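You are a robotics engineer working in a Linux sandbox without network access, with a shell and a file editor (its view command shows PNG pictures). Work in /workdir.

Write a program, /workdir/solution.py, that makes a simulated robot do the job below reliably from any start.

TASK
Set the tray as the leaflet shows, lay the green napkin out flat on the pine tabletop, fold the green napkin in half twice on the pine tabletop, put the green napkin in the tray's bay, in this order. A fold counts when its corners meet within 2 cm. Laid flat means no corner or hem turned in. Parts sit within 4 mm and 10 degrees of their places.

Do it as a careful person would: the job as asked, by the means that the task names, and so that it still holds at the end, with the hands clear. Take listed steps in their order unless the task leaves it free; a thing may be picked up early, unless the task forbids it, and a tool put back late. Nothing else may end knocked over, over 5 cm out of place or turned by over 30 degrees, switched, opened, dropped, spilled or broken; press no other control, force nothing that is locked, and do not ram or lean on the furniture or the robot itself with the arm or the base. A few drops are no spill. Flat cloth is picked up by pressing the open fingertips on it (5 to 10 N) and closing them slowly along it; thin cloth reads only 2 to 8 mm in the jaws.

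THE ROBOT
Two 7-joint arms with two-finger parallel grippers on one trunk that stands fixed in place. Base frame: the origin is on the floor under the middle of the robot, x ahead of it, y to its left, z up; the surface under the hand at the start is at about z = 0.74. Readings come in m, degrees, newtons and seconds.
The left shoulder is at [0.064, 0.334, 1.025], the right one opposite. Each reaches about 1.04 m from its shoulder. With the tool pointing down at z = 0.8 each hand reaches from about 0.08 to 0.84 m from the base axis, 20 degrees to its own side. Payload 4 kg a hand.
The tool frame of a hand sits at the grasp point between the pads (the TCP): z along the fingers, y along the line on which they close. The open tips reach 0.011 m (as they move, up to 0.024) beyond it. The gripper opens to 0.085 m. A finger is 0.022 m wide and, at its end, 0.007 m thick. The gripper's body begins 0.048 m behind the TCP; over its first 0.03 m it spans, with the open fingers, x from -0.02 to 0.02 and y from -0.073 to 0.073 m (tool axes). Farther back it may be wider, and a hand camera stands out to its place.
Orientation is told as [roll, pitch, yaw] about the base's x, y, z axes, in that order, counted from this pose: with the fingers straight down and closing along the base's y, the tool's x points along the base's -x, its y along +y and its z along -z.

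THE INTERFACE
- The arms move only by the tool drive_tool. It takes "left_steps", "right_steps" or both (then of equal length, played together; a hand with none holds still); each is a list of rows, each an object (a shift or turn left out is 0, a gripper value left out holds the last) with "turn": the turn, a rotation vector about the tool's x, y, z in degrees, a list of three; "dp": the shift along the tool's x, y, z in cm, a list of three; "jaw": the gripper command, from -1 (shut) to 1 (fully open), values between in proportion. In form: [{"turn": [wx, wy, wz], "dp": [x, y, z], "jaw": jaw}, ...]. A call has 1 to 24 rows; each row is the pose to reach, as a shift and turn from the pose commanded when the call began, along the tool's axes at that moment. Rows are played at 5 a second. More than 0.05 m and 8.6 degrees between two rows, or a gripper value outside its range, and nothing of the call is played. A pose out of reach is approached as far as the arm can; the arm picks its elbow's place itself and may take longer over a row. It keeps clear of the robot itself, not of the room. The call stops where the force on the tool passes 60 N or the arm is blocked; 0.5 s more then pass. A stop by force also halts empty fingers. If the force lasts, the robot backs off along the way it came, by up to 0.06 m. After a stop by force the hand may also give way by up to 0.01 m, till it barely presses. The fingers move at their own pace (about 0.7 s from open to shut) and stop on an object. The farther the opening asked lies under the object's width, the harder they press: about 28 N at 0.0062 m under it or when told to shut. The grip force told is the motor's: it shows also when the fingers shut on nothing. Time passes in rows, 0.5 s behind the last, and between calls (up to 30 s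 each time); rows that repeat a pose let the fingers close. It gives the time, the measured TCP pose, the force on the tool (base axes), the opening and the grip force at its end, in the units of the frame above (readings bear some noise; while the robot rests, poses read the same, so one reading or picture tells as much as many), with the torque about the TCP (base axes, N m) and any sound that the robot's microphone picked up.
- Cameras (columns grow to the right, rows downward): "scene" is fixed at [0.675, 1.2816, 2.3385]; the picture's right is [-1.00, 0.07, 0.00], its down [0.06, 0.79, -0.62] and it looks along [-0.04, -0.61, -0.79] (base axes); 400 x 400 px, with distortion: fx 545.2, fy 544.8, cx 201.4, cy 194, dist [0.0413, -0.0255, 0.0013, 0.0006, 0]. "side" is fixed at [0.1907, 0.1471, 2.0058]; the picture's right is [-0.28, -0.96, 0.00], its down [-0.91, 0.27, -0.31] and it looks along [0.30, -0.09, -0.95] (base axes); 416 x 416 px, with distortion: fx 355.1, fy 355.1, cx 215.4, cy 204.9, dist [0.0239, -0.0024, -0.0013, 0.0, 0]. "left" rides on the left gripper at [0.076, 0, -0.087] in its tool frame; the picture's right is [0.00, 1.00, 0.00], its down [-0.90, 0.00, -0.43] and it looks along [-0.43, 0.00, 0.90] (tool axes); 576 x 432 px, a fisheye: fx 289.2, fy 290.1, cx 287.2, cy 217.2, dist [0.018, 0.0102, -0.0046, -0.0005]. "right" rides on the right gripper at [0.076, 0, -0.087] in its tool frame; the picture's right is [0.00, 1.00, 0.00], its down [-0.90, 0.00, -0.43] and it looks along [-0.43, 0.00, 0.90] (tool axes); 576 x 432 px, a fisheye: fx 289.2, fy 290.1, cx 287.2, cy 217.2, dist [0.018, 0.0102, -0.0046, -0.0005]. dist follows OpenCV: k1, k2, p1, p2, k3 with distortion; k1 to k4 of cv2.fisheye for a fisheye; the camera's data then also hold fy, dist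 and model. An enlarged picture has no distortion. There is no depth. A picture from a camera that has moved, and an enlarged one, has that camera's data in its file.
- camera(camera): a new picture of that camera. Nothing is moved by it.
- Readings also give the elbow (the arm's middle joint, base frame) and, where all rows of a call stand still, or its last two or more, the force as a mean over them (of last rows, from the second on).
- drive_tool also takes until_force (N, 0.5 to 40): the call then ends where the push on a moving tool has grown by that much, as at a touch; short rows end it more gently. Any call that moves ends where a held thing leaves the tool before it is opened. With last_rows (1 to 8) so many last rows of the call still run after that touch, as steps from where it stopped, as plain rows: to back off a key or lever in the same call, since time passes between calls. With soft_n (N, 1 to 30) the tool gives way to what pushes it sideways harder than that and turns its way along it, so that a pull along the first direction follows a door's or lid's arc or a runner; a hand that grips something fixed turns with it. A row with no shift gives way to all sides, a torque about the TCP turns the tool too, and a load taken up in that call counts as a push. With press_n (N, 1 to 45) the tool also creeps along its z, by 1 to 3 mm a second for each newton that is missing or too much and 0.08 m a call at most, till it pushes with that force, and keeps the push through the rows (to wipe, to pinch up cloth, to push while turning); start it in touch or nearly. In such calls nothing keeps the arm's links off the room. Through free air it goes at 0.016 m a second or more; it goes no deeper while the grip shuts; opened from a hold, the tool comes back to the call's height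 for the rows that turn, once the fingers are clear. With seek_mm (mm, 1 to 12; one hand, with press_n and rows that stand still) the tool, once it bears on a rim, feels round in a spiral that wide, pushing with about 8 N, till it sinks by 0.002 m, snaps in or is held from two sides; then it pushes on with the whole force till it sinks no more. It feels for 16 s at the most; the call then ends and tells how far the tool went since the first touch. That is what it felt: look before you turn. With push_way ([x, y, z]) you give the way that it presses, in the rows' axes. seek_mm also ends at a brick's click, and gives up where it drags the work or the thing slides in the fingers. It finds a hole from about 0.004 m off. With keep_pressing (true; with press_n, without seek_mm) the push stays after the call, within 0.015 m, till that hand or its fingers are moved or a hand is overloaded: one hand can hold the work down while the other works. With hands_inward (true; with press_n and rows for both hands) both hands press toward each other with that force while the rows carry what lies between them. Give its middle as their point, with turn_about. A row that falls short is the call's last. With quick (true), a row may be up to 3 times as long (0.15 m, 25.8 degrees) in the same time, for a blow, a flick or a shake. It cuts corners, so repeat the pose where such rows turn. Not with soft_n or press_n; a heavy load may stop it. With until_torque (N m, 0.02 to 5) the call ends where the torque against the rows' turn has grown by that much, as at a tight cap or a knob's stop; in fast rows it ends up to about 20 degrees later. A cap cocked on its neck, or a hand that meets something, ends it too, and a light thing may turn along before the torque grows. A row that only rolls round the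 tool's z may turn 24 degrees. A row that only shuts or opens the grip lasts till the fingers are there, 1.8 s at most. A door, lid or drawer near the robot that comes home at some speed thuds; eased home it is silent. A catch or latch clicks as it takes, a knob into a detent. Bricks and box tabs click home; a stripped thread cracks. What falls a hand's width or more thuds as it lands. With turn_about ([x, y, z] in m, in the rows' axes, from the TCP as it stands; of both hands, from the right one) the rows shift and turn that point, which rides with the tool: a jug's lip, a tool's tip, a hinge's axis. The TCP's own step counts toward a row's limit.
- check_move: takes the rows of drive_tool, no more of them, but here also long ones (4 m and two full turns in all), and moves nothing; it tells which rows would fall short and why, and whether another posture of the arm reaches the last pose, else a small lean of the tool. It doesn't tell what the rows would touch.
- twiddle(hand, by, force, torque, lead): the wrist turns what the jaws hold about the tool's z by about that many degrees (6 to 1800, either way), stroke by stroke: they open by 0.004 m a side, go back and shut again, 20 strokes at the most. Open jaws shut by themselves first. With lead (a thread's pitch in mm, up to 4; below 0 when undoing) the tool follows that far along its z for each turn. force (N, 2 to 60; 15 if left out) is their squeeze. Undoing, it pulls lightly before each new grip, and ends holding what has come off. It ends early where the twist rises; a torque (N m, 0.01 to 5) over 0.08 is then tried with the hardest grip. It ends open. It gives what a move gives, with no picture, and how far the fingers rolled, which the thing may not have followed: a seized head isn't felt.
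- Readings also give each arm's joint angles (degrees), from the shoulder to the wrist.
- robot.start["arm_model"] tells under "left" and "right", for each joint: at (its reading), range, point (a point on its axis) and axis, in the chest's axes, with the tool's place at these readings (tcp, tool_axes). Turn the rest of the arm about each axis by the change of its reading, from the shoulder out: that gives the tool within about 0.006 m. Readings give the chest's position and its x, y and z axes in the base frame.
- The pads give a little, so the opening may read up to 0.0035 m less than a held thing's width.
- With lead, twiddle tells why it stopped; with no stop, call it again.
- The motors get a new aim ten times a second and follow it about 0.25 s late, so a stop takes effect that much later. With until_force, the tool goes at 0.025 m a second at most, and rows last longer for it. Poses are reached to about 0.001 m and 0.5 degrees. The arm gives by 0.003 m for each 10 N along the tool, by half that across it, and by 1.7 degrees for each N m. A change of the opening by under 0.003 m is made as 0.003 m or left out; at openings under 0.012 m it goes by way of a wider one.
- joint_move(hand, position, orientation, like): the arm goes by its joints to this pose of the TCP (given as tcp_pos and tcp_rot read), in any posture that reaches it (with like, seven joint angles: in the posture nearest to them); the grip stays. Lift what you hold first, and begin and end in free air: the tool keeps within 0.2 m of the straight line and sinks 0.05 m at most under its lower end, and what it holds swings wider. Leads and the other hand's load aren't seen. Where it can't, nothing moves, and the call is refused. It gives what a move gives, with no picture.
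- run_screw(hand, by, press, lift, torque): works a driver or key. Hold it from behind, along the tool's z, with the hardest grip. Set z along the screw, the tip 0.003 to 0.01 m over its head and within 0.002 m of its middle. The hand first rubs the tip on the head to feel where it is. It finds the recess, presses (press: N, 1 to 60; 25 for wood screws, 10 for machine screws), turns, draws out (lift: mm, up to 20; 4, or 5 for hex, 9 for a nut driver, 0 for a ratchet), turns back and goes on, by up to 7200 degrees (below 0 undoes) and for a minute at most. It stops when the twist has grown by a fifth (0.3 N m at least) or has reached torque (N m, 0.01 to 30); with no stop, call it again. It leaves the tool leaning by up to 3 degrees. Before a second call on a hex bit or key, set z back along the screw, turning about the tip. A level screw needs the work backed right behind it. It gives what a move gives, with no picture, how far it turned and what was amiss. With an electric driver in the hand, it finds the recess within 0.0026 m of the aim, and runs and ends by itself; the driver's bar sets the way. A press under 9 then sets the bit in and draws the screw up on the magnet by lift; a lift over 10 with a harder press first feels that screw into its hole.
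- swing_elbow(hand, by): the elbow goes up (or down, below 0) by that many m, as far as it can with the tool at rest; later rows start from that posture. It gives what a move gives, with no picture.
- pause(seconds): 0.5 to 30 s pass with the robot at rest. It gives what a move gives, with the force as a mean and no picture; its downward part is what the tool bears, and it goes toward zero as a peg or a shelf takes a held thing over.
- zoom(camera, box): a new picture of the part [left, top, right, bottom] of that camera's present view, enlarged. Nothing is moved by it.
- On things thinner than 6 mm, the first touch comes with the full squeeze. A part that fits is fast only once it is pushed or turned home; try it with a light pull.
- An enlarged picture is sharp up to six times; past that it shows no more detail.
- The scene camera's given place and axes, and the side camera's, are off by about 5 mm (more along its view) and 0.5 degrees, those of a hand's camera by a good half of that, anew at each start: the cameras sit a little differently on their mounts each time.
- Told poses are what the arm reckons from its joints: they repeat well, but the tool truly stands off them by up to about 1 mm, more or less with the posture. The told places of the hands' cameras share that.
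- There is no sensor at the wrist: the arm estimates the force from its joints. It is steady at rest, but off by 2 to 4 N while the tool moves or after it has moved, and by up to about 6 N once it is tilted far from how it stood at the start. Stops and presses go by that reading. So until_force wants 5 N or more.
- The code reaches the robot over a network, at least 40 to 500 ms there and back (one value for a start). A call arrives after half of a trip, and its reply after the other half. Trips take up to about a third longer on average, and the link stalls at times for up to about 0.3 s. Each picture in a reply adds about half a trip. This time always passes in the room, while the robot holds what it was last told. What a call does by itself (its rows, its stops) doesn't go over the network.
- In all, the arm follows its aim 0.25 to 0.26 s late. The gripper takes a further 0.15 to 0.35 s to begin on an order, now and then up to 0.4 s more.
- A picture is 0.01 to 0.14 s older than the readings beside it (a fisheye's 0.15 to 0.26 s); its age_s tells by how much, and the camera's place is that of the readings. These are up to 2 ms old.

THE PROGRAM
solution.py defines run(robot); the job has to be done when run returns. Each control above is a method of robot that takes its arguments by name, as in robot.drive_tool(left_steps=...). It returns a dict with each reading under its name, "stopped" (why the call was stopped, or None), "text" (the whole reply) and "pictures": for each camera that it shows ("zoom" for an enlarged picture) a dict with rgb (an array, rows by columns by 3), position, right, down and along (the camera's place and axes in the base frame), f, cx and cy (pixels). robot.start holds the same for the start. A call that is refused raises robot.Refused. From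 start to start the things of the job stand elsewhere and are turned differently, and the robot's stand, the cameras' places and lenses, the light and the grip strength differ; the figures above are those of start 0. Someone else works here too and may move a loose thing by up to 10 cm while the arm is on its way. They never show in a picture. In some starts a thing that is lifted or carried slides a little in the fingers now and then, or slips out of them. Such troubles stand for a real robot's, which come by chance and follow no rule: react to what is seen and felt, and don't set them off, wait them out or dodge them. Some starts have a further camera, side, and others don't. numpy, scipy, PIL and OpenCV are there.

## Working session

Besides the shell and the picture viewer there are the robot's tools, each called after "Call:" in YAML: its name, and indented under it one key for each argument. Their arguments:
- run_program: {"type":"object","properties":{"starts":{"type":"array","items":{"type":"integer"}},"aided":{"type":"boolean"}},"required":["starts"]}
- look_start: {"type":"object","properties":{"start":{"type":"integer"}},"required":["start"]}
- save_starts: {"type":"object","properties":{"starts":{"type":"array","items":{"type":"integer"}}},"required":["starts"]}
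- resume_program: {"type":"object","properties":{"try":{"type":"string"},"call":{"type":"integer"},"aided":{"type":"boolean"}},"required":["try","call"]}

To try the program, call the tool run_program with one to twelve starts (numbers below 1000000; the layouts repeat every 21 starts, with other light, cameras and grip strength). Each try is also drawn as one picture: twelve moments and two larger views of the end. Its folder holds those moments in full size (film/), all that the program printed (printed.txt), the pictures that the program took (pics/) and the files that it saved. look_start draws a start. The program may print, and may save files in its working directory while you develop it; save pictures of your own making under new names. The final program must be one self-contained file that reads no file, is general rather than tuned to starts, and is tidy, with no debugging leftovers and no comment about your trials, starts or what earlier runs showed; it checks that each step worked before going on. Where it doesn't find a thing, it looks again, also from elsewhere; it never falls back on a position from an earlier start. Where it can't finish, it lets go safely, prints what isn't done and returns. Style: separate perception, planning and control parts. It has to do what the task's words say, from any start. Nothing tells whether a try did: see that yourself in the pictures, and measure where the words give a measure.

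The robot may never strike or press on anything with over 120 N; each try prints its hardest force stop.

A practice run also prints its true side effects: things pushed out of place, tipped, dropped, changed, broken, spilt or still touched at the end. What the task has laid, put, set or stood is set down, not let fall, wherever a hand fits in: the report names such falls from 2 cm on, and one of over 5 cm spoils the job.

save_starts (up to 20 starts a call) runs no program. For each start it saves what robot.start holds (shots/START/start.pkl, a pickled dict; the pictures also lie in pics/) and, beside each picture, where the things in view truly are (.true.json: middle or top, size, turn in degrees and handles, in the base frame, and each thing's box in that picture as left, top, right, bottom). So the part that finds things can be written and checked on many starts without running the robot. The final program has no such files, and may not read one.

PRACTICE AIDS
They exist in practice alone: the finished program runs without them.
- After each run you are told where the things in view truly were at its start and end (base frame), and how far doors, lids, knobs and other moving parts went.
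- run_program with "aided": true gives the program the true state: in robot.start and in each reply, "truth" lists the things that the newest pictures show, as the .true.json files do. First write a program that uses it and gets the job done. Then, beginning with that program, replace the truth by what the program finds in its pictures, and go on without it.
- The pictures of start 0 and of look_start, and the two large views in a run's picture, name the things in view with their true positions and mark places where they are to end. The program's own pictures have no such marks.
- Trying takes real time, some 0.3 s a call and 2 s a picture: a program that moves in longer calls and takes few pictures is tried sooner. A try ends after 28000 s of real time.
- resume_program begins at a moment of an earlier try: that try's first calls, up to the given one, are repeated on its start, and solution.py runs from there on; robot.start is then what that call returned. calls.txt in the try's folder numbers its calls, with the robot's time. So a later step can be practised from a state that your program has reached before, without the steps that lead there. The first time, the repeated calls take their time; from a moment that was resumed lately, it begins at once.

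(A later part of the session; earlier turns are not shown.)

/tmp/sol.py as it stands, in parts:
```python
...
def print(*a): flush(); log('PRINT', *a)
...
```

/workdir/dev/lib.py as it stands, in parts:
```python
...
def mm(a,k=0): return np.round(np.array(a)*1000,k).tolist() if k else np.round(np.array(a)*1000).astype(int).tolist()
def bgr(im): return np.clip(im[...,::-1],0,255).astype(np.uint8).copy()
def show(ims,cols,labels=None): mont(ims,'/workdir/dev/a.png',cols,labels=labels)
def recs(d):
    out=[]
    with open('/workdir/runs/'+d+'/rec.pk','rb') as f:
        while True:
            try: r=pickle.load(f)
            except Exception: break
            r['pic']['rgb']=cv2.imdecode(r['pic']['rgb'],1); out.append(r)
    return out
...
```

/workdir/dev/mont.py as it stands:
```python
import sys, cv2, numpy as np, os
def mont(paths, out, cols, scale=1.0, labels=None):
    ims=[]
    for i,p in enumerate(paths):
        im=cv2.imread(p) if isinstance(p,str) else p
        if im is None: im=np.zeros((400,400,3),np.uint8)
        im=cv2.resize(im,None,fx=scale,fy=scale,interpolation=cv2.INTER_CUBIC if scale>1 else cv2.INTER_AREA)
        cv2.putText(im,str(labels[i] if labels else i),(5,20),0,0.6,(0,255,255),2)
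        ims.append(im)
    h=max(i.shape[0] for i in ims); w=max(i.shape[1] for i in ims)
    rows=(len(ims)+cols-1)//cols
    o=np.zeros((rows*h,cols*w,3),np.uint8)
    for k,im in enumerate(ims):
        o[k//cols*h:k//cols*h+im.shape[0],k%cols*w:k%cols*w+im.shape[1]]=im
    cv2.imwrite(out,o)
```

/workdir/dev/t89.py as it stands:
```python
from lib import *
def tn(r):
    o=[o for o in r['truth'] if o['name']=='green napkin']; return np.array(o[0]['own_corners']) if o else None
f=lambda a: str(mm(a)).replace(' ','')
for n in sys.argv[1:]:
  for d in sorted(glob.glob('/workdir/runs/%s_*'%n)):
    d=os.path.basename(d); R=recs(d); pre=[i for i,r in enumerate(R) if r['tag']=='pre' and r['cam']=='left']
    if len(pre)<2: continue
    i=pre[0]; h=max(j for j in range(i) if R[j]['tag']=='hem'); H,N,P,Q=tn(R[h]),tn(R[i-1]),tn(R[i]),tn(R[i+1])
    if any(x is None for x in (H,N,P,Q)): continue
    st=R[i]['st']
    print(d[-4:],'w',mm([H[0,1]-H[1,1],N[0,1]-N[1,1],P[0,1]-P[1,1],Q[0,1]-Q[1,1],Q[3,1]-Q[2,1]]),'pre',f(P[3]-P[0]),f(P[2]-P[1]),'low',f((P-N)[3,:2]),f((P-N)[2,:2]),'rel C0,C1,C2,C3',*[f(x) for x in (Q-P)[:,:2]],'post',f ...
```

```bash
cd /workdir/dev; python t89.py 048 049 050 051 056 2>&1 | cut -c1-200
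```

```text
2205 w [353, 353, 355, 346, 350] pre [19,-12,-20] [24,-4,-20] low [1,-6] [-1,0] rel C0,C1,C2,C3 [29,-6] [22,3] [0,0] [0,3] post [-10,-3] [2,-7]
2206 w [352, 352, 353, 345, 349] pre [19,-9,-21] [16,-4,-17] low [-2,-3] [0,0] rel C0,C1,C2,C3 [29,-5] [17,3] [0,0] [1,1] post [-9,-3] [-1,-7]
2208 w [354, 353, 354, 345, 352] pre [18,-4,-23] [23,-3,-18] low [0,0] [-1,0] rel C0,C1,C2,C3 [28,-5] [22,4] [0,0] [-1,-1] post [-11,0] [1,-7]
2209 w [352, 351, 353, 344, 350] pre [12,-2,-19] [23,1,-24] low [-4,0] [-1,3] rel C0,C1,C2,C3 [25,-6] [25,3] [1,-1] [2,-1] post [-11,3] [-1,-3]
2212 w [332, 352, 354, 347, 352] pre [24,0,-29] [26,2,-24] low [0,-1] [-2,0] rel C0,C1,C2,C3 [29,-2] [26,5] [0,0] [0,0] post [-5,2] [0,-3]
2213 w [353, 354, 356, 347, 345] pre [12,-12,-23] [22,1,-20] low [-3,-8] [-2,-1] rel C0,C1,C2,C3 [26,-3] [21,6] [1,1] [1,3] post [-13,-6] [2,-4]
2215 w [354, 352, 353, 347, 352] pre [19,-3,-23] [20,-2,-19] low [0,0] [-1,0] rel C0,C1,C2,C3 [25,-1] [23,5] [0,0] [0,0] post [-6,-2] [-3,-7]
2217 w [353, 347, 349, 345, 351] pre [11,-4,-21] [23,-7,-21] low [-4,-1] [0,0] rel C0,C1,C2,C3 [19,-1] [21,3] [0,1] [1,0] post [-7,-3] [2,-9]
2219 w [351, 353, 352, 347, 353] pre [20,-4,-26] [18,-6,-19] low [0,0] [-4,0] rel C0,C1,C2,C3 [27,0] [24,5] [2,1] [0,0] post [-7,-4] [-4,-10]
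2220 w [352, 347, 348, 344, 353] pre [21,1,-20] [26,-2,-24] low [0,0] [0,3] rel C0,C1,C2,C3 [29,-2] [27,2] [0,-2] [0,0] post [-8,3] [-1,-6]
2221 w [352, 348, 350, 345, 351] pre [18,-2,-24] [27,-2,-26] low [0,-1] [0,3] rel C0,C1,C2,C3 [26,-3] [29,2] [0,-1] [0,0] post [-8,1] [-2,-5]
2223 w [353, 353, 355, 347, 353] pre [19,-5,-21] [28,-2,-25] low [-1,-1] [0,1] rel C0,C1,C2,C3 [26,-4] [30,4] [0,0] [0,1] post [-7,0] [-2,-6]
2231 w [353, 354, 355, 343, 350] pre [24,-6,-21] [32,0,-24] low [3,-2] [2,2] rel C0,C1,C2,C3 [34,-6] [30,6] [0,-1] [-1,0] post [-11,0] [2,-7]
2232 w [353, 348, 349, 343, 353] pre [27,-1,-25] [28,-5,-21] low [0,0] [-2,1] rel C0,C1,C2,C3 [28,-6] [21,0] [1,-1] [0,-1] post [-1,4] [8,-6]
2233 w [337, 346, 348, 346, 352] pre [23,-2,-25] [29,-6,-21] low [0,0] [0,0] rel C0,C1,C2,C3 [26,-1] [21,1] [0,0] [0,0] post [-3,-1] [8,-7]
2235 w [352, 350, 352, 346, 353] pre [23,-2,-22] [29,-4,-20] low [-1,0] [0,0] rel C0,C1,C2,C3 [27,-4] [21,2] [0,1] [0,0] post [-4,2] [8,-5]
2237 w [353, 352, 354, 346, 351] pre [19,-11,-23] [26,-5,-18] low [-1,-5] [0,0] rel C0,C1,C2,C3 [29,-7] [19,1] [0,0] [1,3] post [-9,-1] [7,-6]
2239 w [354, 352, 353, 347, 353] pre [27,-4,-23] [31,-4,-26] low [0,0] [0,0] rel C0,C1,C2,C3 [27,-3] [29,3] [0,0] [0,0] post [0,-1] [2,-7]
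2242 w [354, 348, 351, 344, 351] pre [22,-6,-20] [29,-4,-21] low [-2,-4] [0,0] rel C0,C1,C2,C3 [25,-4] [21,3] [0,0] [1,2] post [-2,0] [8,-7]
2243 w [353, 351, 353, 345, 353] pre [23,-3,-20] [31,-2,-25] low [-1,0] [0,2] rel C0,C1,C2,C3 [28,-3] [30,5] [0,-1] [0,0] post [-5,0] [1,-8]
2245 w [353, 350, 351, 345, 352] pre [29,-5,-26] [29,-6,-19] low [-1,-1] [-2,0] rel C0,C1,C2,C3 [30,-6] [19,0] [0,0] [0,0] post [-1,1] [10,-6]
2246 w [353, 351, 354, 343, 350] pre [23,-6,-19] [28,-2,-19] low [3,-3] [0,-1] rel C0,C1,C2,C3 [35,-7] [21,4] [0,1] [1,1] post [-11,2] [7,-5]
2228 w [353, 352, 355, 347, 351] pre [21,-9,-22] [25,-4,-19] low [-1,-3] [0,0] rel C0,C1,C2,C3 [23,-4] [19,4] [0,0] [1,1] post [-1,-4] [6,-8]
2231 w [353, 334, 334, 341, 353] pre [25,0,-19] [30,-19,-24] low [-1,0] [1,0] rel C0,C1,C2,C3 [26,1] [26,-6] [0,0] [0,0] post [-1,-1] [4,-13]
2238 w [354, 347, 348, 345, 353] pre [26,0,-26] [30,-5,-22] low [0,0] [-1,1] rel C0,C1,C2,C3 [25,-2] [22,1] [0,0] [0,0] post [1,2] [8,-6]
2242 w [354, 348, 349, 342, 351] pre [25,0,-24] [31,-2,-25] low [-1,-1] [0,2] rel C0,C1,C2,C3 [29,-7] [26,0] [0,-1] [0,-1] post [-4,6] [5,-3]
2247 w [353, 345, 345, 345, 353] pre [24,-4,-26] [27,-12,-26] low [1,0] [0,1] rel C0,C1,C2,C3 [23,2] [32,2] [0,0] [0,0] post [1,-6] [-5,-14]
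2248 w [354, 345, 346, 347, 352] pre [17,-4,-20] [33,-10,-26] low [-7,0] [4,-1] rel C0,C1,C2,C3 [21,-2] [28,-3] [0,-1] [0,-1] post [-4,-3] [5,-8]
2250 w [352, 330, 330, 337, 353] pre [21,2,-19] [28,-21,-27] low [-2,0] [0,0] rel C0,C1,C2,C3 [20,4] [24,-3] [0,0] [0,0] post [1,-2] [4,-18]
2251 w [354, 351, 353, 345, 351] pre [27,-4,-24] [30,1,-24] low [0,-3] [0,3] rel C0,C1,C2,C3 [27,-3] [27,5] [0,-2] [0,1] post [0,0] [3,-6]
2255 w [351, 352, 353, 344, 348] pre [24,-6,-20] [33,-2,-22] low [2,-1] [3,0] rel C0,C1,C2,C3 [34,-8] [19,1] [1,1] [-1,0] post [-11,2] [15,-2]
2261 w [352, 352, 353, 346, 353] pre [21,-6,-22] [27,-6,-19] low [-1,-1] [0,0] rel C0,C1,C2,C3 [20,-2] [22,5] [0,1] [0,1] post [1,-3] [5,-10]
2269 w [353, 345, 348, 346, 349] pre [27,-1,-23] [30,-2,-21] low [0,-1] [1,0] rel C0,C1,C2,C3 [23,-1] [20,1] [0,0] [0,0] post [4,0] [10,-3]
2270 w [353, 347, 348, 344, 353] pre [21,2,-20] [32,-3,-22] low [-2,0] [0,0] rel C0,C1,C2,C3 [25,-5] [19,-1] [-1,0] [1,0] post [-3,7] [12,-2]
2271 w [352, 351, 351, 346, 352] pre [16,-1,-22] [30,-2,-20] low [-3,0] [0,0] rel C0,C1,C2,C3 [25,-6] [15,-1] [0,-1] [1,-1] post [-8,4] [15,-2]
2272 w [354, 350, 349, 346, 352] pre [19,-2,-19] [29,-6,-19] low [-3,0] [0,0] rel C0,C1,C2,C3 [22,-4] [17,-1] [1,0] [1,-1] post [-2,1] [13,-5]
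2274 w [351, 348, 350, 345, 353] pre [21,-1,-23] [28,-4,-18] low [0,0] [0,0] rel C0,C1,C2,C3 [25,-8] [14,-3] [0,0] [0,0] post [-4,7] [14,-1]
2275 w [329, 344, 344, 345, 353] pre [32,6,-29] [23,-3,-22] low [-1,-1] [0,0] rel C0,C1,C2,C3 [24,4] [21,3] [1,1] [-1,1] post [7,3] [3,-5]
2276 w [353, 349, 350, 347, 347] pre [21,-5,-19] [25,-3,-18] low [-1,1] [0,0] rel C0,C1,C2,C3 [21,-4] [14,-1] [0,0] [0,-1] post [0,-2] [11,-2]
2278 w [353, 343, 344, 344, 352] pre [23,2,-24] [26,-5,-26] low [-1,-1] [-3,2] rel C0,C1,C2,C3 [26,-5] [23,-5] [0,-2] [0,-1] post [-3,6] [3,-2]
2280 w [352, 345, 345, 344, 352] pre [27,3,-24] [32,-3,-26] low [0,-1] [0,2] rel C0,C1,C2,C3 [24,3] [31,4] [0,0] [-1,1] post [2,1] [1,-7]
2282 w [352, 346, 346, 346, 354] pre [21,2,-19] [27,-6,-18] low [-2,0] [0,0] rel C0,C1,C2,C3 [22,-1] [17,-1] [0,0] [1,0] post [0,3] [10,-5]
2284 w [353, 347, 348, 346, 352] pre [26,1,-25] [27,-3,-21] low [0,-2] [0,0] rel C0,C1,C2,C3 [24,-1] [18,1] [0,0] [0,0] post [2,2] [9,-4]
2292 w [352, 348, 348, 346, 354] pre [23,3,-26] [22,-3,-20] low [0,0] [-1,0] rel C0,C1,C2,C3 [26,0] [19,2] [1,0] [0,0] post [-3,3] [4,-5]
2294 w [352, 347, 348, 346, 352] pre [16,-1,-20] [24,-5,-21] low [-2,-1] [0,0] rel C0,C1,C2,C3 [19,3] [22,5] [0,0] [0,0] post [-3,-4] [2,-10]
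2296 w [331, 336, 337, 335, 353] pre [24,4,-26] [25,-12,-17] low [0,0] [-1,0] rel C0,C1,C2,C3 [28,-1] [19,1] [1,0] [0,0] post [-4,5] [7,-13]
2298 w [351, 342, 342, 344, 353] pre [23,4,-24] [27,-7,-24] low [-1,-1] [1,0] rel C0,C1,C2,C3 [24,1] [26,-1] [0,0] [0,0] post [-1,3] [1,-6]
2299 w [353, 343, 344, 343, 353] pre [22,2,-22] [22,-7,-26] low [0,0] [-5,1] rel C0,C1,C2,C3 [25,-1] [28,0] [3,0] [0,0] post [-3,3] [-3,-7]
2300 w [353, 352, 353, 344, 353] pre [20,-4,-21] [23,-4,-18] low [-1,0] [0,0] rel C0,C1,C2,C3 [26,-11] [17,-2] [0,-1] [0,-1] post [-6,6] [6,-3]
2301 w [354, 338, 339, 341, 353] pre [16,6,-22] [30,-8,-21] low [-1,-1] [5,0] rel C0,C1,C2,C3 [26,5] [42,3] [0,1] [0,1] post [-10,2] [-12,-10]
2302 w [353, 352, 352, 348, 352] pre [14,-2,-25] [21,-2,-18] low [0,-1] [0,0] rel C0,C1,C2,C3 [23,1] [19,5] [0,0] [0,0] post [-9,-3] [2,-7]
2304 w [351, 350, 351, 350, 353] pre [14,-3,-20] [23,-4,-18] low [-3,0] [0,1] rel C0,C1,C2,C3 [18,2] [18,3] [0,-1] [1,0] post [-3,-5] [5,-8]
2305 w [353, 347, 347, 345, 353] pre [14,0,-21] [21,-6,-19] low [-1,0] [0,0] rel C0,C1,C2,C3 [22,-5] [14,-3] [0,-1] [1,-1] post [-7,4] [7,-4]
2306 w [353, 346, 347, 346, 352] pre [20,-3,-22] [29,-9,-25] low [-1,0] [1,0] rel C0,C1,C2,C3 [26,-5] [25,-4] [0,0] [-1,-1] post [-7,1] [4,-5]
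2307 w [352, 350, 351, 347, 352] pre [15,-7,-23] [23,-6,-19] low [-1,-3] [0,0] rel C0,C1,C2,C3 [19,1] [21,5] [0,0] [0,2] post [-4,-6] [2,-11]
```

```bash
cd /workdir/dev; python t93.py 048 049 050 051 056 2>&1 | cut -c1-200; for n in 048 049 050 051; do f=$(ls -d ../runs/${n}_* | head -1); echo $n; grep -A8 "^def first_landing" $f/solution.py | head -8| grep -v '"""' ; grep -A3 "^def second_landing" $f/solution.py | tail -2; done
```

```text
048 2205 L0 -6.5 -6.9 -1.5 -2.4 H [-3, -4, -3] N [-5, -3, -9] lowshift [-98,-4] [-92,-4] E [-10  -3] [ 2 -7] skewerr -6 y -5
048 2206 L1 -1.6 -11.0 3.4 -6.5 H [1, -7, -8] N [-3, -13, -13] lowshift [-98,0] [-93,-1] E [-9 -3] [-1 -7] skewerr -4 y -5
048 2208 L3 -4.0 -7.8 1.0 -3.3 H [-1, -6, -6] N [-3, -6, -9] lowshift [-95,-3] [-92,-2] E [-11   0] [ 1 -7] skewerr -6 y -3
048 2209 L4 -13.0 0.8 -8.0 5.3 H [-6, 0, -1] N [-3, 12, 2] lowshift [-91,-6] [-94,-5] E [-11   3] [-1 -3] skewerr -5 y 0
048 2212 L7 -4.0 -3.4 1.0 1.1 H [9, -9, -1] N [2, 2, 2] lowshift [-91,-7] [-94,-7] E [-5  2] [ 0 -3] skewerr -2 y -1
048 2213 L8 -6.2 -6.3 -1.2 -1.8 H [-6, -3, -2] N [-3, -4, -12] lowshift [-103,2] [-93,1] E [-13  -6] [ 2 -4] skewerr -8 y -5
048 2215 L10 -3.6 -7.7 1.4 -3.2 H [2, -6, -10] N [-3, -7, -5] lowshift [-89,-3] [-94,-3] E [-6 -2] [-3 -7] skewerr -2 y -4
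048 2217 L12 -11.3 -2.4 -6.3 2.1 H [-5, -4, 0] N [-4, 4, -3] lowshift [-97,-6] [-94,-5] E [-7 -3] [ 2 -9] skewerr -5 y -6
048 2219 L14 -2.4 -7.4 2.6 -2.9 H [-1, -7, -6] N [-6, -6, -5] lowshift [-91,-1] [-92,-1] E [-7 -4] [ -4 -10] skewerr -2 y -7
048 2220 L15 -8.5 -3.8 -3.5 0.7 H [-4, -2, -3] N [-1, 2, -5] lowshift [-94,-3] [-92,-3] E [-8  3] [-1 -6] skewerr -3 y -1
048 2221 L16 -10.6 -1.0 -5.6 3.5 H [-5, -1, 0] N [-3, 9, 0] lowshift [-91,-3] [-91,-4] E [-8  1] [-2 -5] skewerr -3 y -2
048 2223 L18 -8.6 -2.7 -3.6 1.8 H [-4, -1, -3] N [-3, 3, -3] lowshift [-94,-2] [-94,-3] E [-7  0] [-2 -6] skewerr -3 y -3
049 2231 L5 -12.2 -3.9 -7.2 1.1 H [-6, 0, 3] N [-10, 1, -7] lowshift [-97,-5] [-87,-4] E [-11   0] [ 2 -7] skewerr -7 y -4
049 2232 L6 -4.8 -4.0 0.2 1.0 H [-1, -6, -5] N [-4, 1, 0] lowshift [-90,-2] [-95,-3] E [-1  4] [ 8 -6] skewerr -5 y -1
049 2233 L7 -7.4 -3.9 -2.4 1.1 H [0, -3, 4] N [-6, -1, -5] lowshift [-100,-8] [-91,-6] E [-3 -1] [ 8 -7] skewerr -6 y -4
049 2235 L9 -9.3 -3.7 -4.3 1.3 H [-3, -5, -5] N [-8, 2, -2] lowshift [-91,-4] [-94,-6] E [-4  2] [ 8 -5] skewerr -6 y -1
049 2237 L11 -3.2 -8.5 1.8 -3.5 H [-4, -3, -1] N [-4, 2, -12] lowshift [-101,1] [-90,1] E [-9 -1] [ 7 -6] skewerr -8 y -4
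049 2239 L13 -8.1 -5.0 -3.1 0.0 H [-3, -2, -3] N [-7, 0, -4] lowshift [-88,-4] [-87,-4] E [ 0 -1] [ 2 -7] skewerr -1 y -4
049 2242 L16 -4.5 -9.3 0.5 -4.3 H [-1, -4, -6] N [-2, 1, -14] lowshift [-99,-2] [-91,-1] E [-2  0] [ 8 -7] skewerr -5 y -4
049 2243 L17 -8.1 -3.8 -3.1 1.2 H [-4, -1, -5] N [-6, 0, -5] lowshift [-88,-3] [-88,-3] E [-5  0] [ 1 -8] skewerr -3 y -4
049 2245 L19 -3.7 -6.6 1.3 -1.6 H [-3, -7, -2] N [-3, 0, -3] lowshift [-93,0] [-92,0] E [-1  1] [10 -6] skewerr -5 y -3
049 2246 L20 -10.0 -6.0 -5.0 -1.0 H [-5, -3, 0] N [-6, 1, -10] lowshift [-97,-2] [-87,-1] E [-11   2] [ 7 -5] skewerr -9 y -2
050 2228 L2 -7.7 -7.2 -3.2 -2.2 H [-3, -6, -2] N [-8, 3, -6] lowshift [-98,-5] [-94,-4] E [-1 -4] [ 6 -8] skewerr -4 y -6
050 2231 L5 -9.5 -5.4 -5.0 -0.4 H [0, -6, -7] N [-14, 0, -2] lowshift [-95,-8] [-100,-8] E [-1 -1] [  4 -13] skewerr -3 y -7
050 2238 L12 -3.6 -4.1 0.9 0.9 H [1, -8, -5] N [-2, 1, -2] lowshift [-90,-2] [-93,-3] E [1 2] [ 8 -6] skewerr -4 y -2
050 2242 L16 -7.3 -4.3 -2.8 0.7 H [0, -4, -9] N [-4, 2, -3] lowshift [-87,-3] [-93,-4] E [-4  6] [ 5 -3] skewerr -5 y 2
050 2247 L0 -7.5 -1.7 -3.0 3.3 H [0, -8, -7] N [-10, 0, 3] lowshift [-93,-8] [-103,-8] E [ 1 -6] [ -5 -14] skewerr 3 y -10
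050 2248 L1 -12.2 -3.0 -7.7 2.0 H [-2, -4, -5] N [-14, -1, -2] lowshift [-95,-7] [-98,-8] E [-4 -3] [ 5 -8] skewerr -5 y -6
050 2250 L3 -1.2 -9.5 3.3 -4.5 H [-1, -3, -6] N [-6, 0, -13] lowshift [-96,3] [-89,3] E [ 1 -2] [  4 -18] skewerr -2 y -10
050 2251 L4 -6.9 -4.5 -2.4 0.5 H [-1, -5, -6] N [-4, 1, -2] lowshift [-93,-2] [-97,-3] E [0 0] [ 3 -6] skewerr -2 y -3
050 2255 L8 -13.1 -4.9 -8.6 0.1 H [-6, -1, -1] N [-12, 0, -8] lowshift [-99,-5] [-92,-7] E [-11   2] [15 -2] skewerr -13 y 0
050 2261 L14 -3.3 -5.8 1.2 -0.8 H [-3, -5, -3] N [-4, -1, -7] lowshift [-96,0] [-92,-1] E [ 1 -3] [  5 -10] skewerr -2 y -7
051 2269 L1 -2.6 -4.6 0.3 -1.7 H [-2, -5, -4] N [-1, -1, -4] lowshift [-92,0] [-92,0] E [4 0] [10 -3] skewerr -3 y -2
051 2270 L2 -8.2 -3.6 -3.6 1.0 H [-4, -1, -5] N [-4, 0, -6] lowshift [-96,-2] [-95,-1] E [-3  7] [12 -2] skewerr -8 y 3
051 2271 L3 -10.5 -4.0 -5.0 1.4 H [-5, -2, 0] N [-7, 0, -9] lowshift [-101,-3] [-92,-2] E [-8  4] [15 -2] skewerr -12 y 1
051 2272 L4 -8.5 -6.8 -2.7 -1.0 H [-4, -3, -1] N [-6, -1, -10] lowshift [-102,-2] [-93,-2] E [-2  1] [13 -5] skewerr -7 y -2
051 2274 L6 -5.4 -4.2 -1.8 -0.6 H [-3, -4, -4] N [-5, 0, -8] lowshift [-98,0] [-94,0] E [-4  7] [14 -1] skewerr -9 y 3
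051 2275 L7 4.4 -9.1 6.4 -7.2 H [13, -9, -3] N [8, 0, -3] lowshift [-92,-6] [-92,-7] E [7 3] [ 3 -5] skewerr 2 y -1
051 2276 L8 -7.7 -5.7 -2.5 -0.4 H [-2, -3, -8] N [-7, 1, -4] lowshift [-86,-5] [-90,-5] E [ 0 -2] [11 -2] skewerr -6 y -2
051 2278 L10 -10.5 -1.5 -5.9 3.2 H [-2, -2, -7] N [-9, -1, 1] lowshift [-89,-7] [-97,-7] E [-3  6] [ 3 -2] skewerr -3 y 2
051 2280 L12 -7.3 -2.8 -3.4 1.0 H [-3, -3, -4] N [-4, 2, -2] lowshift [-91,-1] [-93,-1] E [2 1] [ 1 -7] skewerr 1 y -3
051 2282 L14 -2.6 -9.9 2.2 -5.1 H [-4, -7, -1] N [0, -1, -13] lowshift [-102,4] [-90,3] E [0 3] [10 -5] skewerr -5 y -1
051 2284 L16 -2.3 -6.7 1.0 -3.3 H [-3, -3, -4] N [0, 0, -8] lowshift [-94,4] [-90,3] E [2 2] [ 9 -4] skewerr -4 y -1
056 2292 L3 -2.8 -4.8 0.2 -1.8 H [-3, -5, -4] N [0, 0, -2] lowshift [-93,2] [-95,2] E [-3  3] [ 4 -5] skewerr -4 y -1
056 2294 L5 -6.4 -8.8 -0.3 -2.7 H [-3, -5, -1] N [-3, 0, -11] lowshift [-100,-2] [-90,-1] E [-3 -4] [  2 -10] skewerr -3 y -7
056 2296 L7 -11.4 -0.5 -6.7 4.2 H [4, -3, 4] N [-10, 1, 6] lowshift [-91,-12] [-93,-13] E [-4  5] [  7 -13] skewerr -5 y -4
056 2298 L9 -7.0 -7.1 -1.7 -1.9 H [0, -8, -6] N [-3, 0, -6] lowshift [-89,-2] [-89,-2] E [-1  3] [ 1 -6] skewerr -1 y -1
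056 2299 L10 -9.7 -2.4 -5.2 2.1 H [-4, -3, -3] N [-8, 1, -1] lowshift [-87,-4] [-89,-4] E [-3  3] [-3 -7] skewerr 0 y -2
056 2300 L11 -4.3 -8.7 0.9 -3.6 H [0, -5, -7] N [-3, 1, -8] lowshift [-94,-3] [-93,-3] E [-6  6] [ 6 -3] skewerr -6 y 1
056 2301 L12 -9.5 -3.4 -4.7 1.4 H [-6, -1, 0] N [-5, 2, -3] lowshift [-95,-1] [-92,-1] E [-10   2] [-12 -10] skewerr 1 y -4
056 2302 L13 -0.5 -10.7 3.9 -6.4 H [-3, -4, -3] N [3, 0, -20] lowshift [-109,4] [-92,3] E [-9 -3] [ 2 -7] skewerr -6 y -5
056 2304 L15 -8.5 -6.6 -2.6 -0.6 H [-3, -3, -3] N [-6, 0, -8] lowshift [-97,-4] [-92,-3] E [-3 -5] [ 5 -8] skewerr -4 y -6
056 2305 L16 -7.5 -5.7 -2.3 -0.6 H [-4, -4, -2] N [-6, 1, -7] lowshift [-97,-2] [-92,-2] E [-7  4] [ 7 -4] skewerr -7 y 0
056 2306 L17 -11.1 -0.9 -6.5 3.8 H [-4, -1, 0] N [-12, -1, -1] lowshift [-96,-6] [-95,-6] E [-7  1] [ 4 -5] skewerr -6 y -2
056 2307 L18 -5.8 -10.0 0.3 -3.9 H [-4, -3, -2] N [-4, 1, -13] lowshift [-104,-1] [-93,0] E [-4 -6] [  2 -11] skewerr -3 y -8
skew [ 0.68  0.72 -4.24 -5.02 -3.21 -5.59] res 2.8 raw 3.0
x [ 0.24  0.07 -4.58  0.81  1.75  4.09] res 2.2 raw 3.8
y [ 0.12  0.48 -3.76 -2.78 -4.93 -0.4 ] res 2.7 raw 2.9
048
def first_landing(targets, spacing, near_edge):
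    middle, skew = (targets['left'] + targets['right']) / 2, (targets['left'] - targets['right'])[0] / 2
    return hem_poses(np.r_[middle[:2] + [-0.0155, 0.005], TABLE_Z + 0.013], spacing, near_edge, skew=skew + 0.0045)


def second_landing(targets, spacing, near_edge):
    return hem_poses(np.r_[targets['left'][:2] + [-0.0135, 0.004 - spacing / 2], TABLE_Z + 0.017], spacing, near_edge)

049
def first_landing(targets, spacing, near_edge):
    middle, skew = (targets['left'] + targets['right']) / 2, (targets['left'] - targets['right'])[0] / 2
    return hem_poses(np.r_[middle[:2] + [-0.021, 0.005], TABLE_Z + 0.013], spacing, near_edge, skew=skew + 0.005)


def second_landing(targets, spacing, near_edge):
    return hem_poses(np.r_[targets['left'][:2] + [-0.021, 0.003 - spacing / 2], TABLE_Z + 0.017], spacing, near_edge)

050
def first_landing(targets, spacing, near_edge):
    middle, skew = (targets['left'] + targets['right']) / 2, (targets['left'] - targets['right'])[0] / 2
    return hem_poses(np.r_[middle[:2] + [-0.021, 0.0045], TABLE_Z + 0.013], spacing, near_edge, skew=skew + 0.005)


def second_landing(targets, spacing, near_edge):
    return hem_poses(np.r_[targets['left'][:2] + [-0.019, 0.0035 - spacing / 2], TABLE_Z + 0.017], spacing, near_edge)

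051
def first_landing(targets, y, spacing, near_edge):
    middle, skew = (targets['left'] + targets['right']) / 2, (targets['left'] - targets['right'])[0] / 2
    share = -0.38 * (middle[1] - y + skew)
    return hem_poses(np.r_[middle[:2] + [-0.021, share], TABLE_Z + 0.013], spacing, near_edge, skew=skew + share)


    return hem_poses(np.r_[targets['left'][:2] + [-0.016, 0.0035 - spacing / 2], TABLE_Z + 0.017], spacing, near_edge)
```

```bash
cd /workdir/dev; python - <<'E'
from lib import *
R=recs('056_start2301')
ims=[]
for k,(x0,y0,x1,y1) in ((54,(150,100,400,320)),(56,(150,100,400,320)),(58,(300,60,450,230)),(59,(150,150,330,300)),(62,(220,150,420,300)),(64,(190,40,420,260))):
    im=bgr(R[k]['pic']['rgb'])[y0:y1,x0:x1]; ims.append(cv2.resize(im,(520,440),interpolation=cv2.INTER_CUBIC))
show(ims,3,['54','56','58','59','62','64'])
def tn(r):
    o=[o for o in r['truth'] if o['name']=='green napkin']; return np.array(o[0]['own_corners']) if o else None
for k in range(52,71):
    C=tn(R[k]); st=R[k]['st']
    print(k,R[k]['tag'],None if C is None else mm(C-[0,0,.74]),mm(st['left_tcp_pos']),mm(st['right_tcp_pos']))
E
```

```text
52 survey [[261, 529, 1], [262, 175, 0], [609, 169, 1], [609, 523, 1]] [370, 351, 1112] [421, -100, 970]
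53 hem [[261, 529, 1], [262, 175, 0], [609, 169, 1], [609, 523, 1]] [227, 526, 756] [227, 182, 755]
54 hem [[261, 529, 1], [262, 175, 0], [609, 169, 1], [609, 523, 1]] [227, 526, 756] [227, 182, 755]
55 near [[451, 519, 55], [449, 181, 55], [517, 168, 1], [514, 522, 1]] [451, 528, 805] [450, 183, 805]
56 near [[451, 519, 56], [449, 181, 55], [517, 168, 1], [514, 522, 1]] [451, 528, 805] [450, 183, 805]
57 pre [[497, 515, 23], [492, 176, 22], [522, 168, 1], [513, 521, 1]] [497, 523, 774] [493, 178, 772]
58 survey [[523, 520, 1], [534, 179, 10], [522, 169, 1], [513, 522, 1]] [373, 348, 1110] [421, -100, 970]
59 survey [[311, 511, 1], [652, 502, 9], [662, 489, 1], [309, 501, 1]] [424, 418, 1109] [421, -100, 970]
60 survey [[260, 510, 0], [601, 506, 8], [611, 493, 1], [258, 501, 0]] [374, 427, 1109] [421, -100, 970]
61 hem [[260, 510, 0], [601, 506, 8], [611, 493, 1], [258, 501, 0]] [227, 509, 756] [229, 352, 759]
62 near [[453, 506, 59], [503, 489, 8], [513, 476, 1], [452, 494, 56]] [452, 504, 806] [450, 349, 807]
63 pre [[489, 482, 31], [502, 489, 1], [512, 475, 1], [488, 470, 27]] [489, 479, 777] [487, 324, 778]
64 survey [[523, 480, 1], [503, 488, 1], [513, 475, 1], [514, 467, 3]] [375, 422, 935] [421, -100, 970]
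65 survey [[337, 495, 1], [328, 475, 1], [342, 485, 1], [350, 485, 3]] [364, 395, 934] [421, -100, 970]
66 put_in_bay [[337, 495, 1], [328, 475, 1], [342, 485, 1], [350, 485, 3]] [364, 394, 934] [452, -212, 990]
67 survey [[264, 495, 2], [257, 474, -1], [269, 485, 1], [277, 485, 3]] [285, 405, 934] [421, -100, 970]
68 hem [[264, 495, 2], [257, 474, -1], [269, 485, 1], [277, 485, 3]] [227, 491, 756] [227, 360, 759]
69 pre [[375, -149, 28], [366, -169, 15], [381, -195, 9], [453, -199, 15]] [375, -146, 784] [375, -276, 786]
70 put_in_bay [[366, -148, 15], [369, -168, 9], [381, -194, 9], [453, -199, 14]] [460, 379, 1051] [452, -212, 989]
```

View /workdir/dev/a.png

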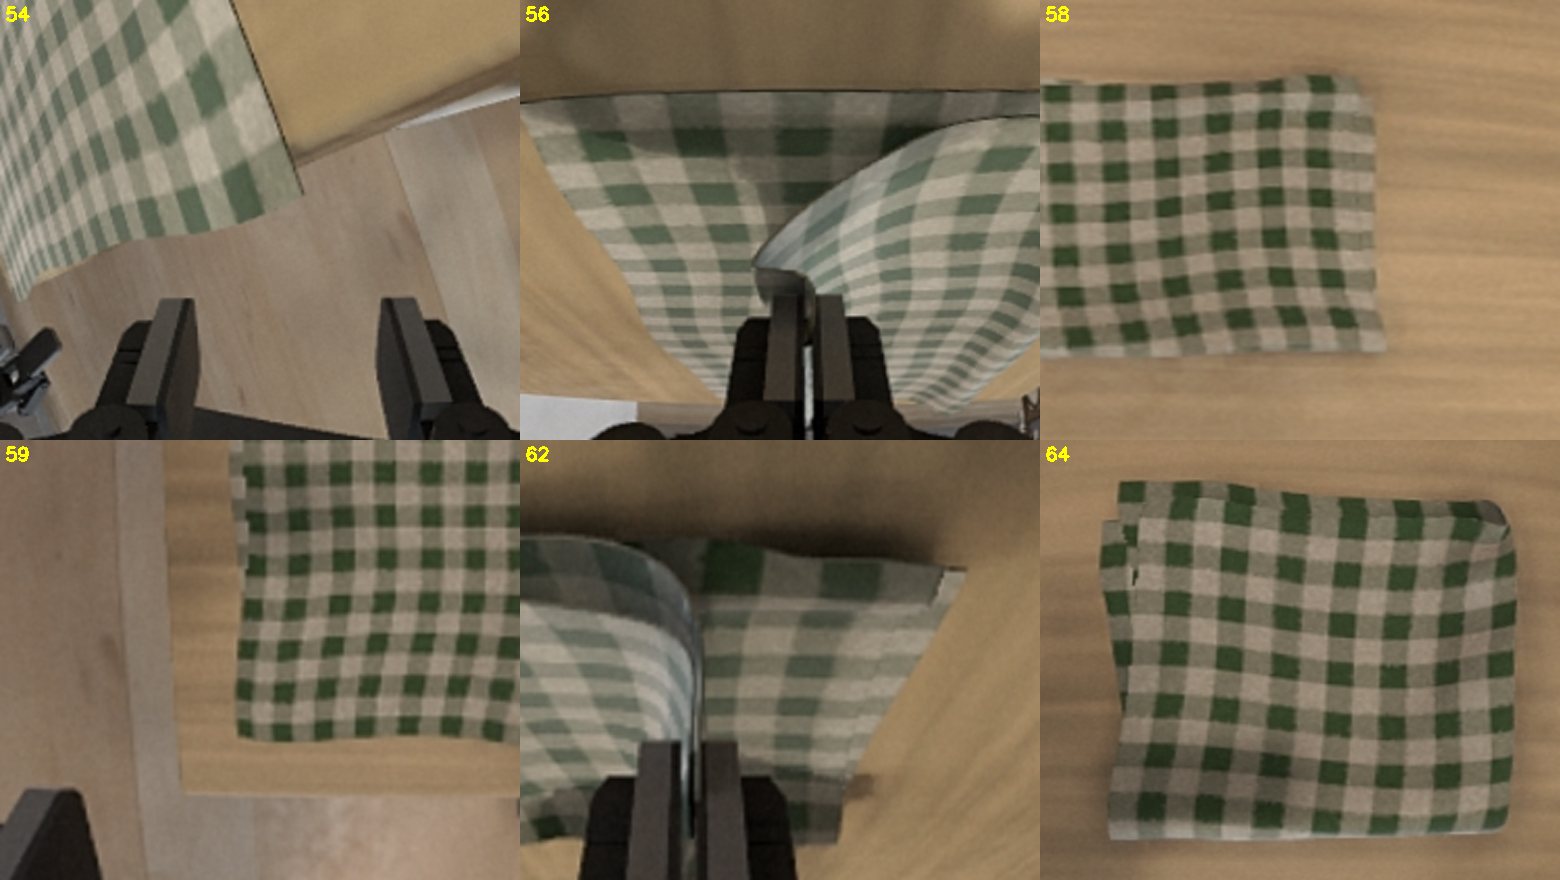

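```bash
cd /workdir/dev; python t92.py 047 048 049 050 051 056 2>&1 | sed -E 's/\[[0-9.,]+\] (\[-?[0-9]+,-?[0-9]+,-?[0-9]+\] \[-?[0-9]+,-?[0-9]+,-?[0-9]+\])/\1/' | cut -c1-150; for n in 047 048 049 050 051; do f=$(ls -d ../runs/${n}_* | head -1); echo $n; grep -A3 "^def taut_spacing" $f/solution.py | grep return; grep "side, slant" $f/solution.py; done
```

```text
051 2275 L7 slip [-2,3] dsp 16 w [329,344] [2,-48,54] [15,-38,80] Fy 0.1 0.6
048 2212 L7 slip [-1,3] dsp 20 w [332,350] [-6,-43,50] [9,-35,78] Fy -1.9 5.3
051 2271 L3 slip [3,0] dsp 1 w [352,351] [8,-61,60] [23,-48,92] Fy -0.4 3.9
047 2191 L7 slip [0,3] dsp 18 w [332,347] [-3,-44,52] [11,-36,79] Fy -4.5 5.1
056 2302 L13 slip [1,2] dsp 2 w [353,352] [14,-53,62] [27,-46,85] Fy -1.2 2.5
056 2304 L15 slip [0,4] dsp 3 w [351,350] [13,-52,62] [26,-45,85] Fy -2.4 4.1
048 2213 L8 slip [2,3] dsp 3 w [353,352] [1,-60,51] [17,-43,81] Fy -4.8 5.4
048 2206 L1 slip [2,4] dsp 4 w [352,351] [-6,-46,52] [10,-36,84] Fy -1.1 2.8
051 2284 L16 slip [7,-1] dsp 0 w [353,347] [16,-44,65] [28,-44,83] Fy -1.9 1.8
049 2246 L20 slip [4,1] dsp 4 w [353,351] [16,-55,64] [30,-48,87] Fy -1.1 6.5
048 2208 L3 slip [4,2] dsp 3 w [354,351] [10,-61,62] [24,-49,93] Fy -2.5 2.5
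047 2155 L13 slip [2,4] dsp 4 w [353,351] [2,-46,55] [15,-38,81] Fy -2.5 3.1
056 2307 L18 slip [4,2] dsp 4 w [352,350] [-12,-48,48] [7,-35,87] Fy -2.9 1.5
048 2209 L4 slip [5,1] dsp 4 w [352,350] [17,-55,65] [29,-48,88] Fy -3.7 2.8
050 2228 L2 slip [3,3] dsp 6 w [353,352] [-12,-41,54] [7,-34,96] Fy -3.9 2.8
051 2272 L4 slip [8,-1] dsp 3 w [354,350] [18,-56,65] [30,-48,87] Fy -1.0 2.7
049 2237 L11 slip [4,3] dsp 6 w [353,352] [-9,-53,44] [9,-38,78] Fy -4.6 2.6
056 2305 L16 slip [3,5] dsp 1 w [353,347] [9,-38,62] [23,-42,81] Fy -4.3 4.0
048 2219 L14 slip [4,3] dsp 9 w [351,353] [9,-63,57] [25,-48,84] Fy -2.6 2.5
048 2205 L0 slip [5,2] dsp 6 w [353,352] [10,-51,60] [23,-43,85] Fy -4.4 1.5
050 2255 L8 slip [4,4] dsp 9 w [351,352] [8,-62,56] [23,-47,84] Fy -3.1 4.2
049 2243 L17 slip [5,2] dsp 6 w [353,351] [0,-46,55] [14,-38,81] Fy -6.0 2.1
049 2245 L19 slip [1,6] dsp 5 w [353,350] [-8,-39,51] [7,-33,79] Fy -3.0 2.3
047 2171 L8 slip [5,3] dsp 6 w [354,352] [2,-62,50] [18,-44,80] Fy -6.0 3.6
049 2235 L9 slip [5,3] dsp 6 w [352,350] [2,-47,56] [16,-39,82] Fy -4.4 5.2
049 2239 L13 slip [1,7] dsp 6 w [354,352] [6,-49,58] [20,-42,83] Fy -2.1 3.9
047 2175 L12 slip [4,4] dsp 3 w [354,349] [6,-39,60] [19,-38,80] Fy -4.2 4.8
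048 2217 L12 slip [4,4] dsp 1 w [353,346] [4,-38,59] [17,-38,78] Fy -4.8 2.6
056 2296 L7 slip [0,8] dsp 13 w [331,336] [1,-47,54] [14,-38,81] Fy -0.9 5.2
049 2231 L5 slip [6,2] dsp 9 w [353,354] [-15,-46,46] [6,-34,88] Fy -2.1 3.5
056 2300 L11 slip [6,3] dsp 8 w [353,352] [-7,-55,45] [11,-39,79] Fy -1.1 2.5
047 2157 L15 slip [4,4] dsp 7 w [353,351] [1,-46,54] [14,-38,81] Fy -2.0 2.0
056 2299 L10 slip [5,3] dsp -1 w [353,343] [8,-34,70] [23,-40,86] Fy -1.1 0.1
048 2223 L18 slip [4,5] dsp 8 w [353,352] [-14,-46,48] [6,-35,89] Fy -1.0 3.0
056 2294 L5 slip [7,2] dsp 4 w [352,347] [-17,-45,45] [5,-33,87] Fy -2.0 -1.1
049 2233 L7 slip [1,8] dsp 18 w [337,346] [-5,-42,51] [10,-35,79] Fy -1.5 0.3
048 2221 L16 slip [4,4] dsp 4 w [352,347] [14,-43,63] [26,-43,82] Fy -3.5 1.2
051 2274 L6 slip [3,6] dsp 6 w [351,348] [3,-60,52] [18,-44,81] Fy -2.8 -0.2
050 2261 L14 slip [4,5] dsp 9 w [352,352] [3,-60,52] [18,-44,82] Fy -5.6 2.7
049 2242 L16 slip [5,5] dsp 3 w [354,348] [21,-47,68] [35,-49,87] Fy -5.3 1.5
051 2280 L12 slip [7,3] dsp 3 w [352,345] [10,-41,62] [23,-42,81] Fy 0.8 4.4
050 2251 L4 slip [7,4] dsp 7 w [354,351] [16,-55,64] [29,-48,86] Fy -0.3 3.2
051 2276 L8 slip [7,4] dsp 7 w [353,349] [-15,-52,38] [5,-36,75] Fy -4.5 0.3
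050 2242 L16 slip [7,4] dsp 5 w [354,348] [15,-43,65] [28,-44,84] Fy -2.5 2.0
056 2292 L3 slip [8,3] dsp 7 w [352,348] [-13,-48,46] [7,-35,88] Fy -1.1 2.4
048 2215 L10 slip [8,3] dsp 7 w [354,350] [20,-43,74] [35,-47,92] Fy -3.0 3.5
050 2238 L12 slip [8,3] dsp 4 w [354,347] [7,-39,60] [19,-39,79] Fy -1.6 2.5
051 2269 L1 slip [8,3] dsp 3 w [353,345] [-5,-48,52] [11,-37,84] Fy -1.2 0.9
051 2278 L10 slip [6,6] dsp 2 w [353,343] [20,-43,74] [35,-47,91] Fy -1.1 2.0
047 2156 L14 slip [8,4] dsp 8 w [352,348] [10,-63,57] [26,-49,85] Fy -1.2 3.8
056 2306 L17 slip [5,7] dsp 5 w [353,346] [13,-53,61] [25,-45,85] Fy -0.6 1.7
047 2158 L16 slip [7,5] dsp 8 w [353,349] [16,-44,66] [29,-45,84] Fy -2.9 -0.6
047 2160 L18 slip [9,4] dsp 8 w [354,350] [-9,-50,50] [10,-37,89] Fy -3.4 1.4
051 2270 L2 slip [9,3] dsp 7 w [353,347] [-6,-45,57] [11,-38,97] Fy -2.8 1.1
049 2232 L6 slip [9,5] dsp 9 w [353,348] [2,-60,52] [18,-44,82] Fy -3.3 2.9
048 2220 L15 slip [10,5] dsp 10 w [352,347] [2,-46,56] [16,-38,82] Fy -1.3 2.2
051 2282 L14 slip [11,4] dsp 9 w [352,346] [14,-65,60] [29,-51,86] Fy -0.8 4.4
047 2170 L7 slip [4,11] dsp 24 w [329,338] [-2,-45,52] [12,-36,80] Fy -6.3 3.4
056 2298 L9 slip [9,6] dsp 7 w [351,342] [17,-55,65] [30,-48,87] Fy -2.0 0.6
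050 2247 L0 slip [5,11] dsp 8 w [353,345] [9,-51,60] [22,-43,84] Fy -4.5 2.5
056 2301 L12 slip [11,5] dsp 1 w [354,338] [10,-39,63] [24,-42,81] Fy -1.6 0.6
050 2248 L1 slip [3,14] dsp 8 w [354,345] [-2,-50,54] [14,-39,84] Fy -1.3 3.5
047 2163 L0 slip [6,13] dsp 9 w [352,342] [6,-49,58] [19,-41,82] Fy -1.3 1.2
047 2164 L1 slip [7,18] dsp 11 w [352,338] [-6,-45,53] [10,-36,85] Fy 0.1 -0.7
047 2165 L2 slip [8,18] dsp 13 w [353,340] [-6,-45,58] [11,-38,96] Fy 1.7 -0.3
050 2231 L5 slip [9,21] dsp 10 w [353,334] [-13,-46,47] [7,-35,88] Fy 0.4 -0.1
050 2250 L3 slip [8,23] dsp 10 w [352,330] [-13,-47,47] [7,-35,87] Fy -1.5 -0.7
047
    return max(grips['left'][1] - grips['right'][1], OPEN[1] - 2 * HEM_INSET + 0.002) + 0.006
    side, slant = SIDE[hand], (56 if near_edge < 0.29 else 50)
048
    return max(grips['left'][1] - grips['right'][1], OPEN[1] - 2 * HEM_INSET + 0.002) + 0.006
    side, slant = SIDE[hand], (56 if near_edge < 0.29 else 50)
049
    return max(grips['left'][1] - grips['right'][1], OPEN[1] - 2 * HEM_INSET + 0.002) + 0.006
    side, slant = SIDE[hand], (56 if near_edge < 0.29 else 50)
050
    return max(grips['left'][1] - grips['right'][1], OPEN[1] - 2 * HEM_INSET + 0.002) + 0.006
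    side, slant = SIDE[hand], (56 if near_edge < 0.29 else 50)
051
    return max(grips['left'][1] - grips['right'][1] + 0.002, OPEN[1] - 2 * HEM_INSET)
    side, slant = SIDE[hand], (56 if near_edge < 0.29 else 50)
```

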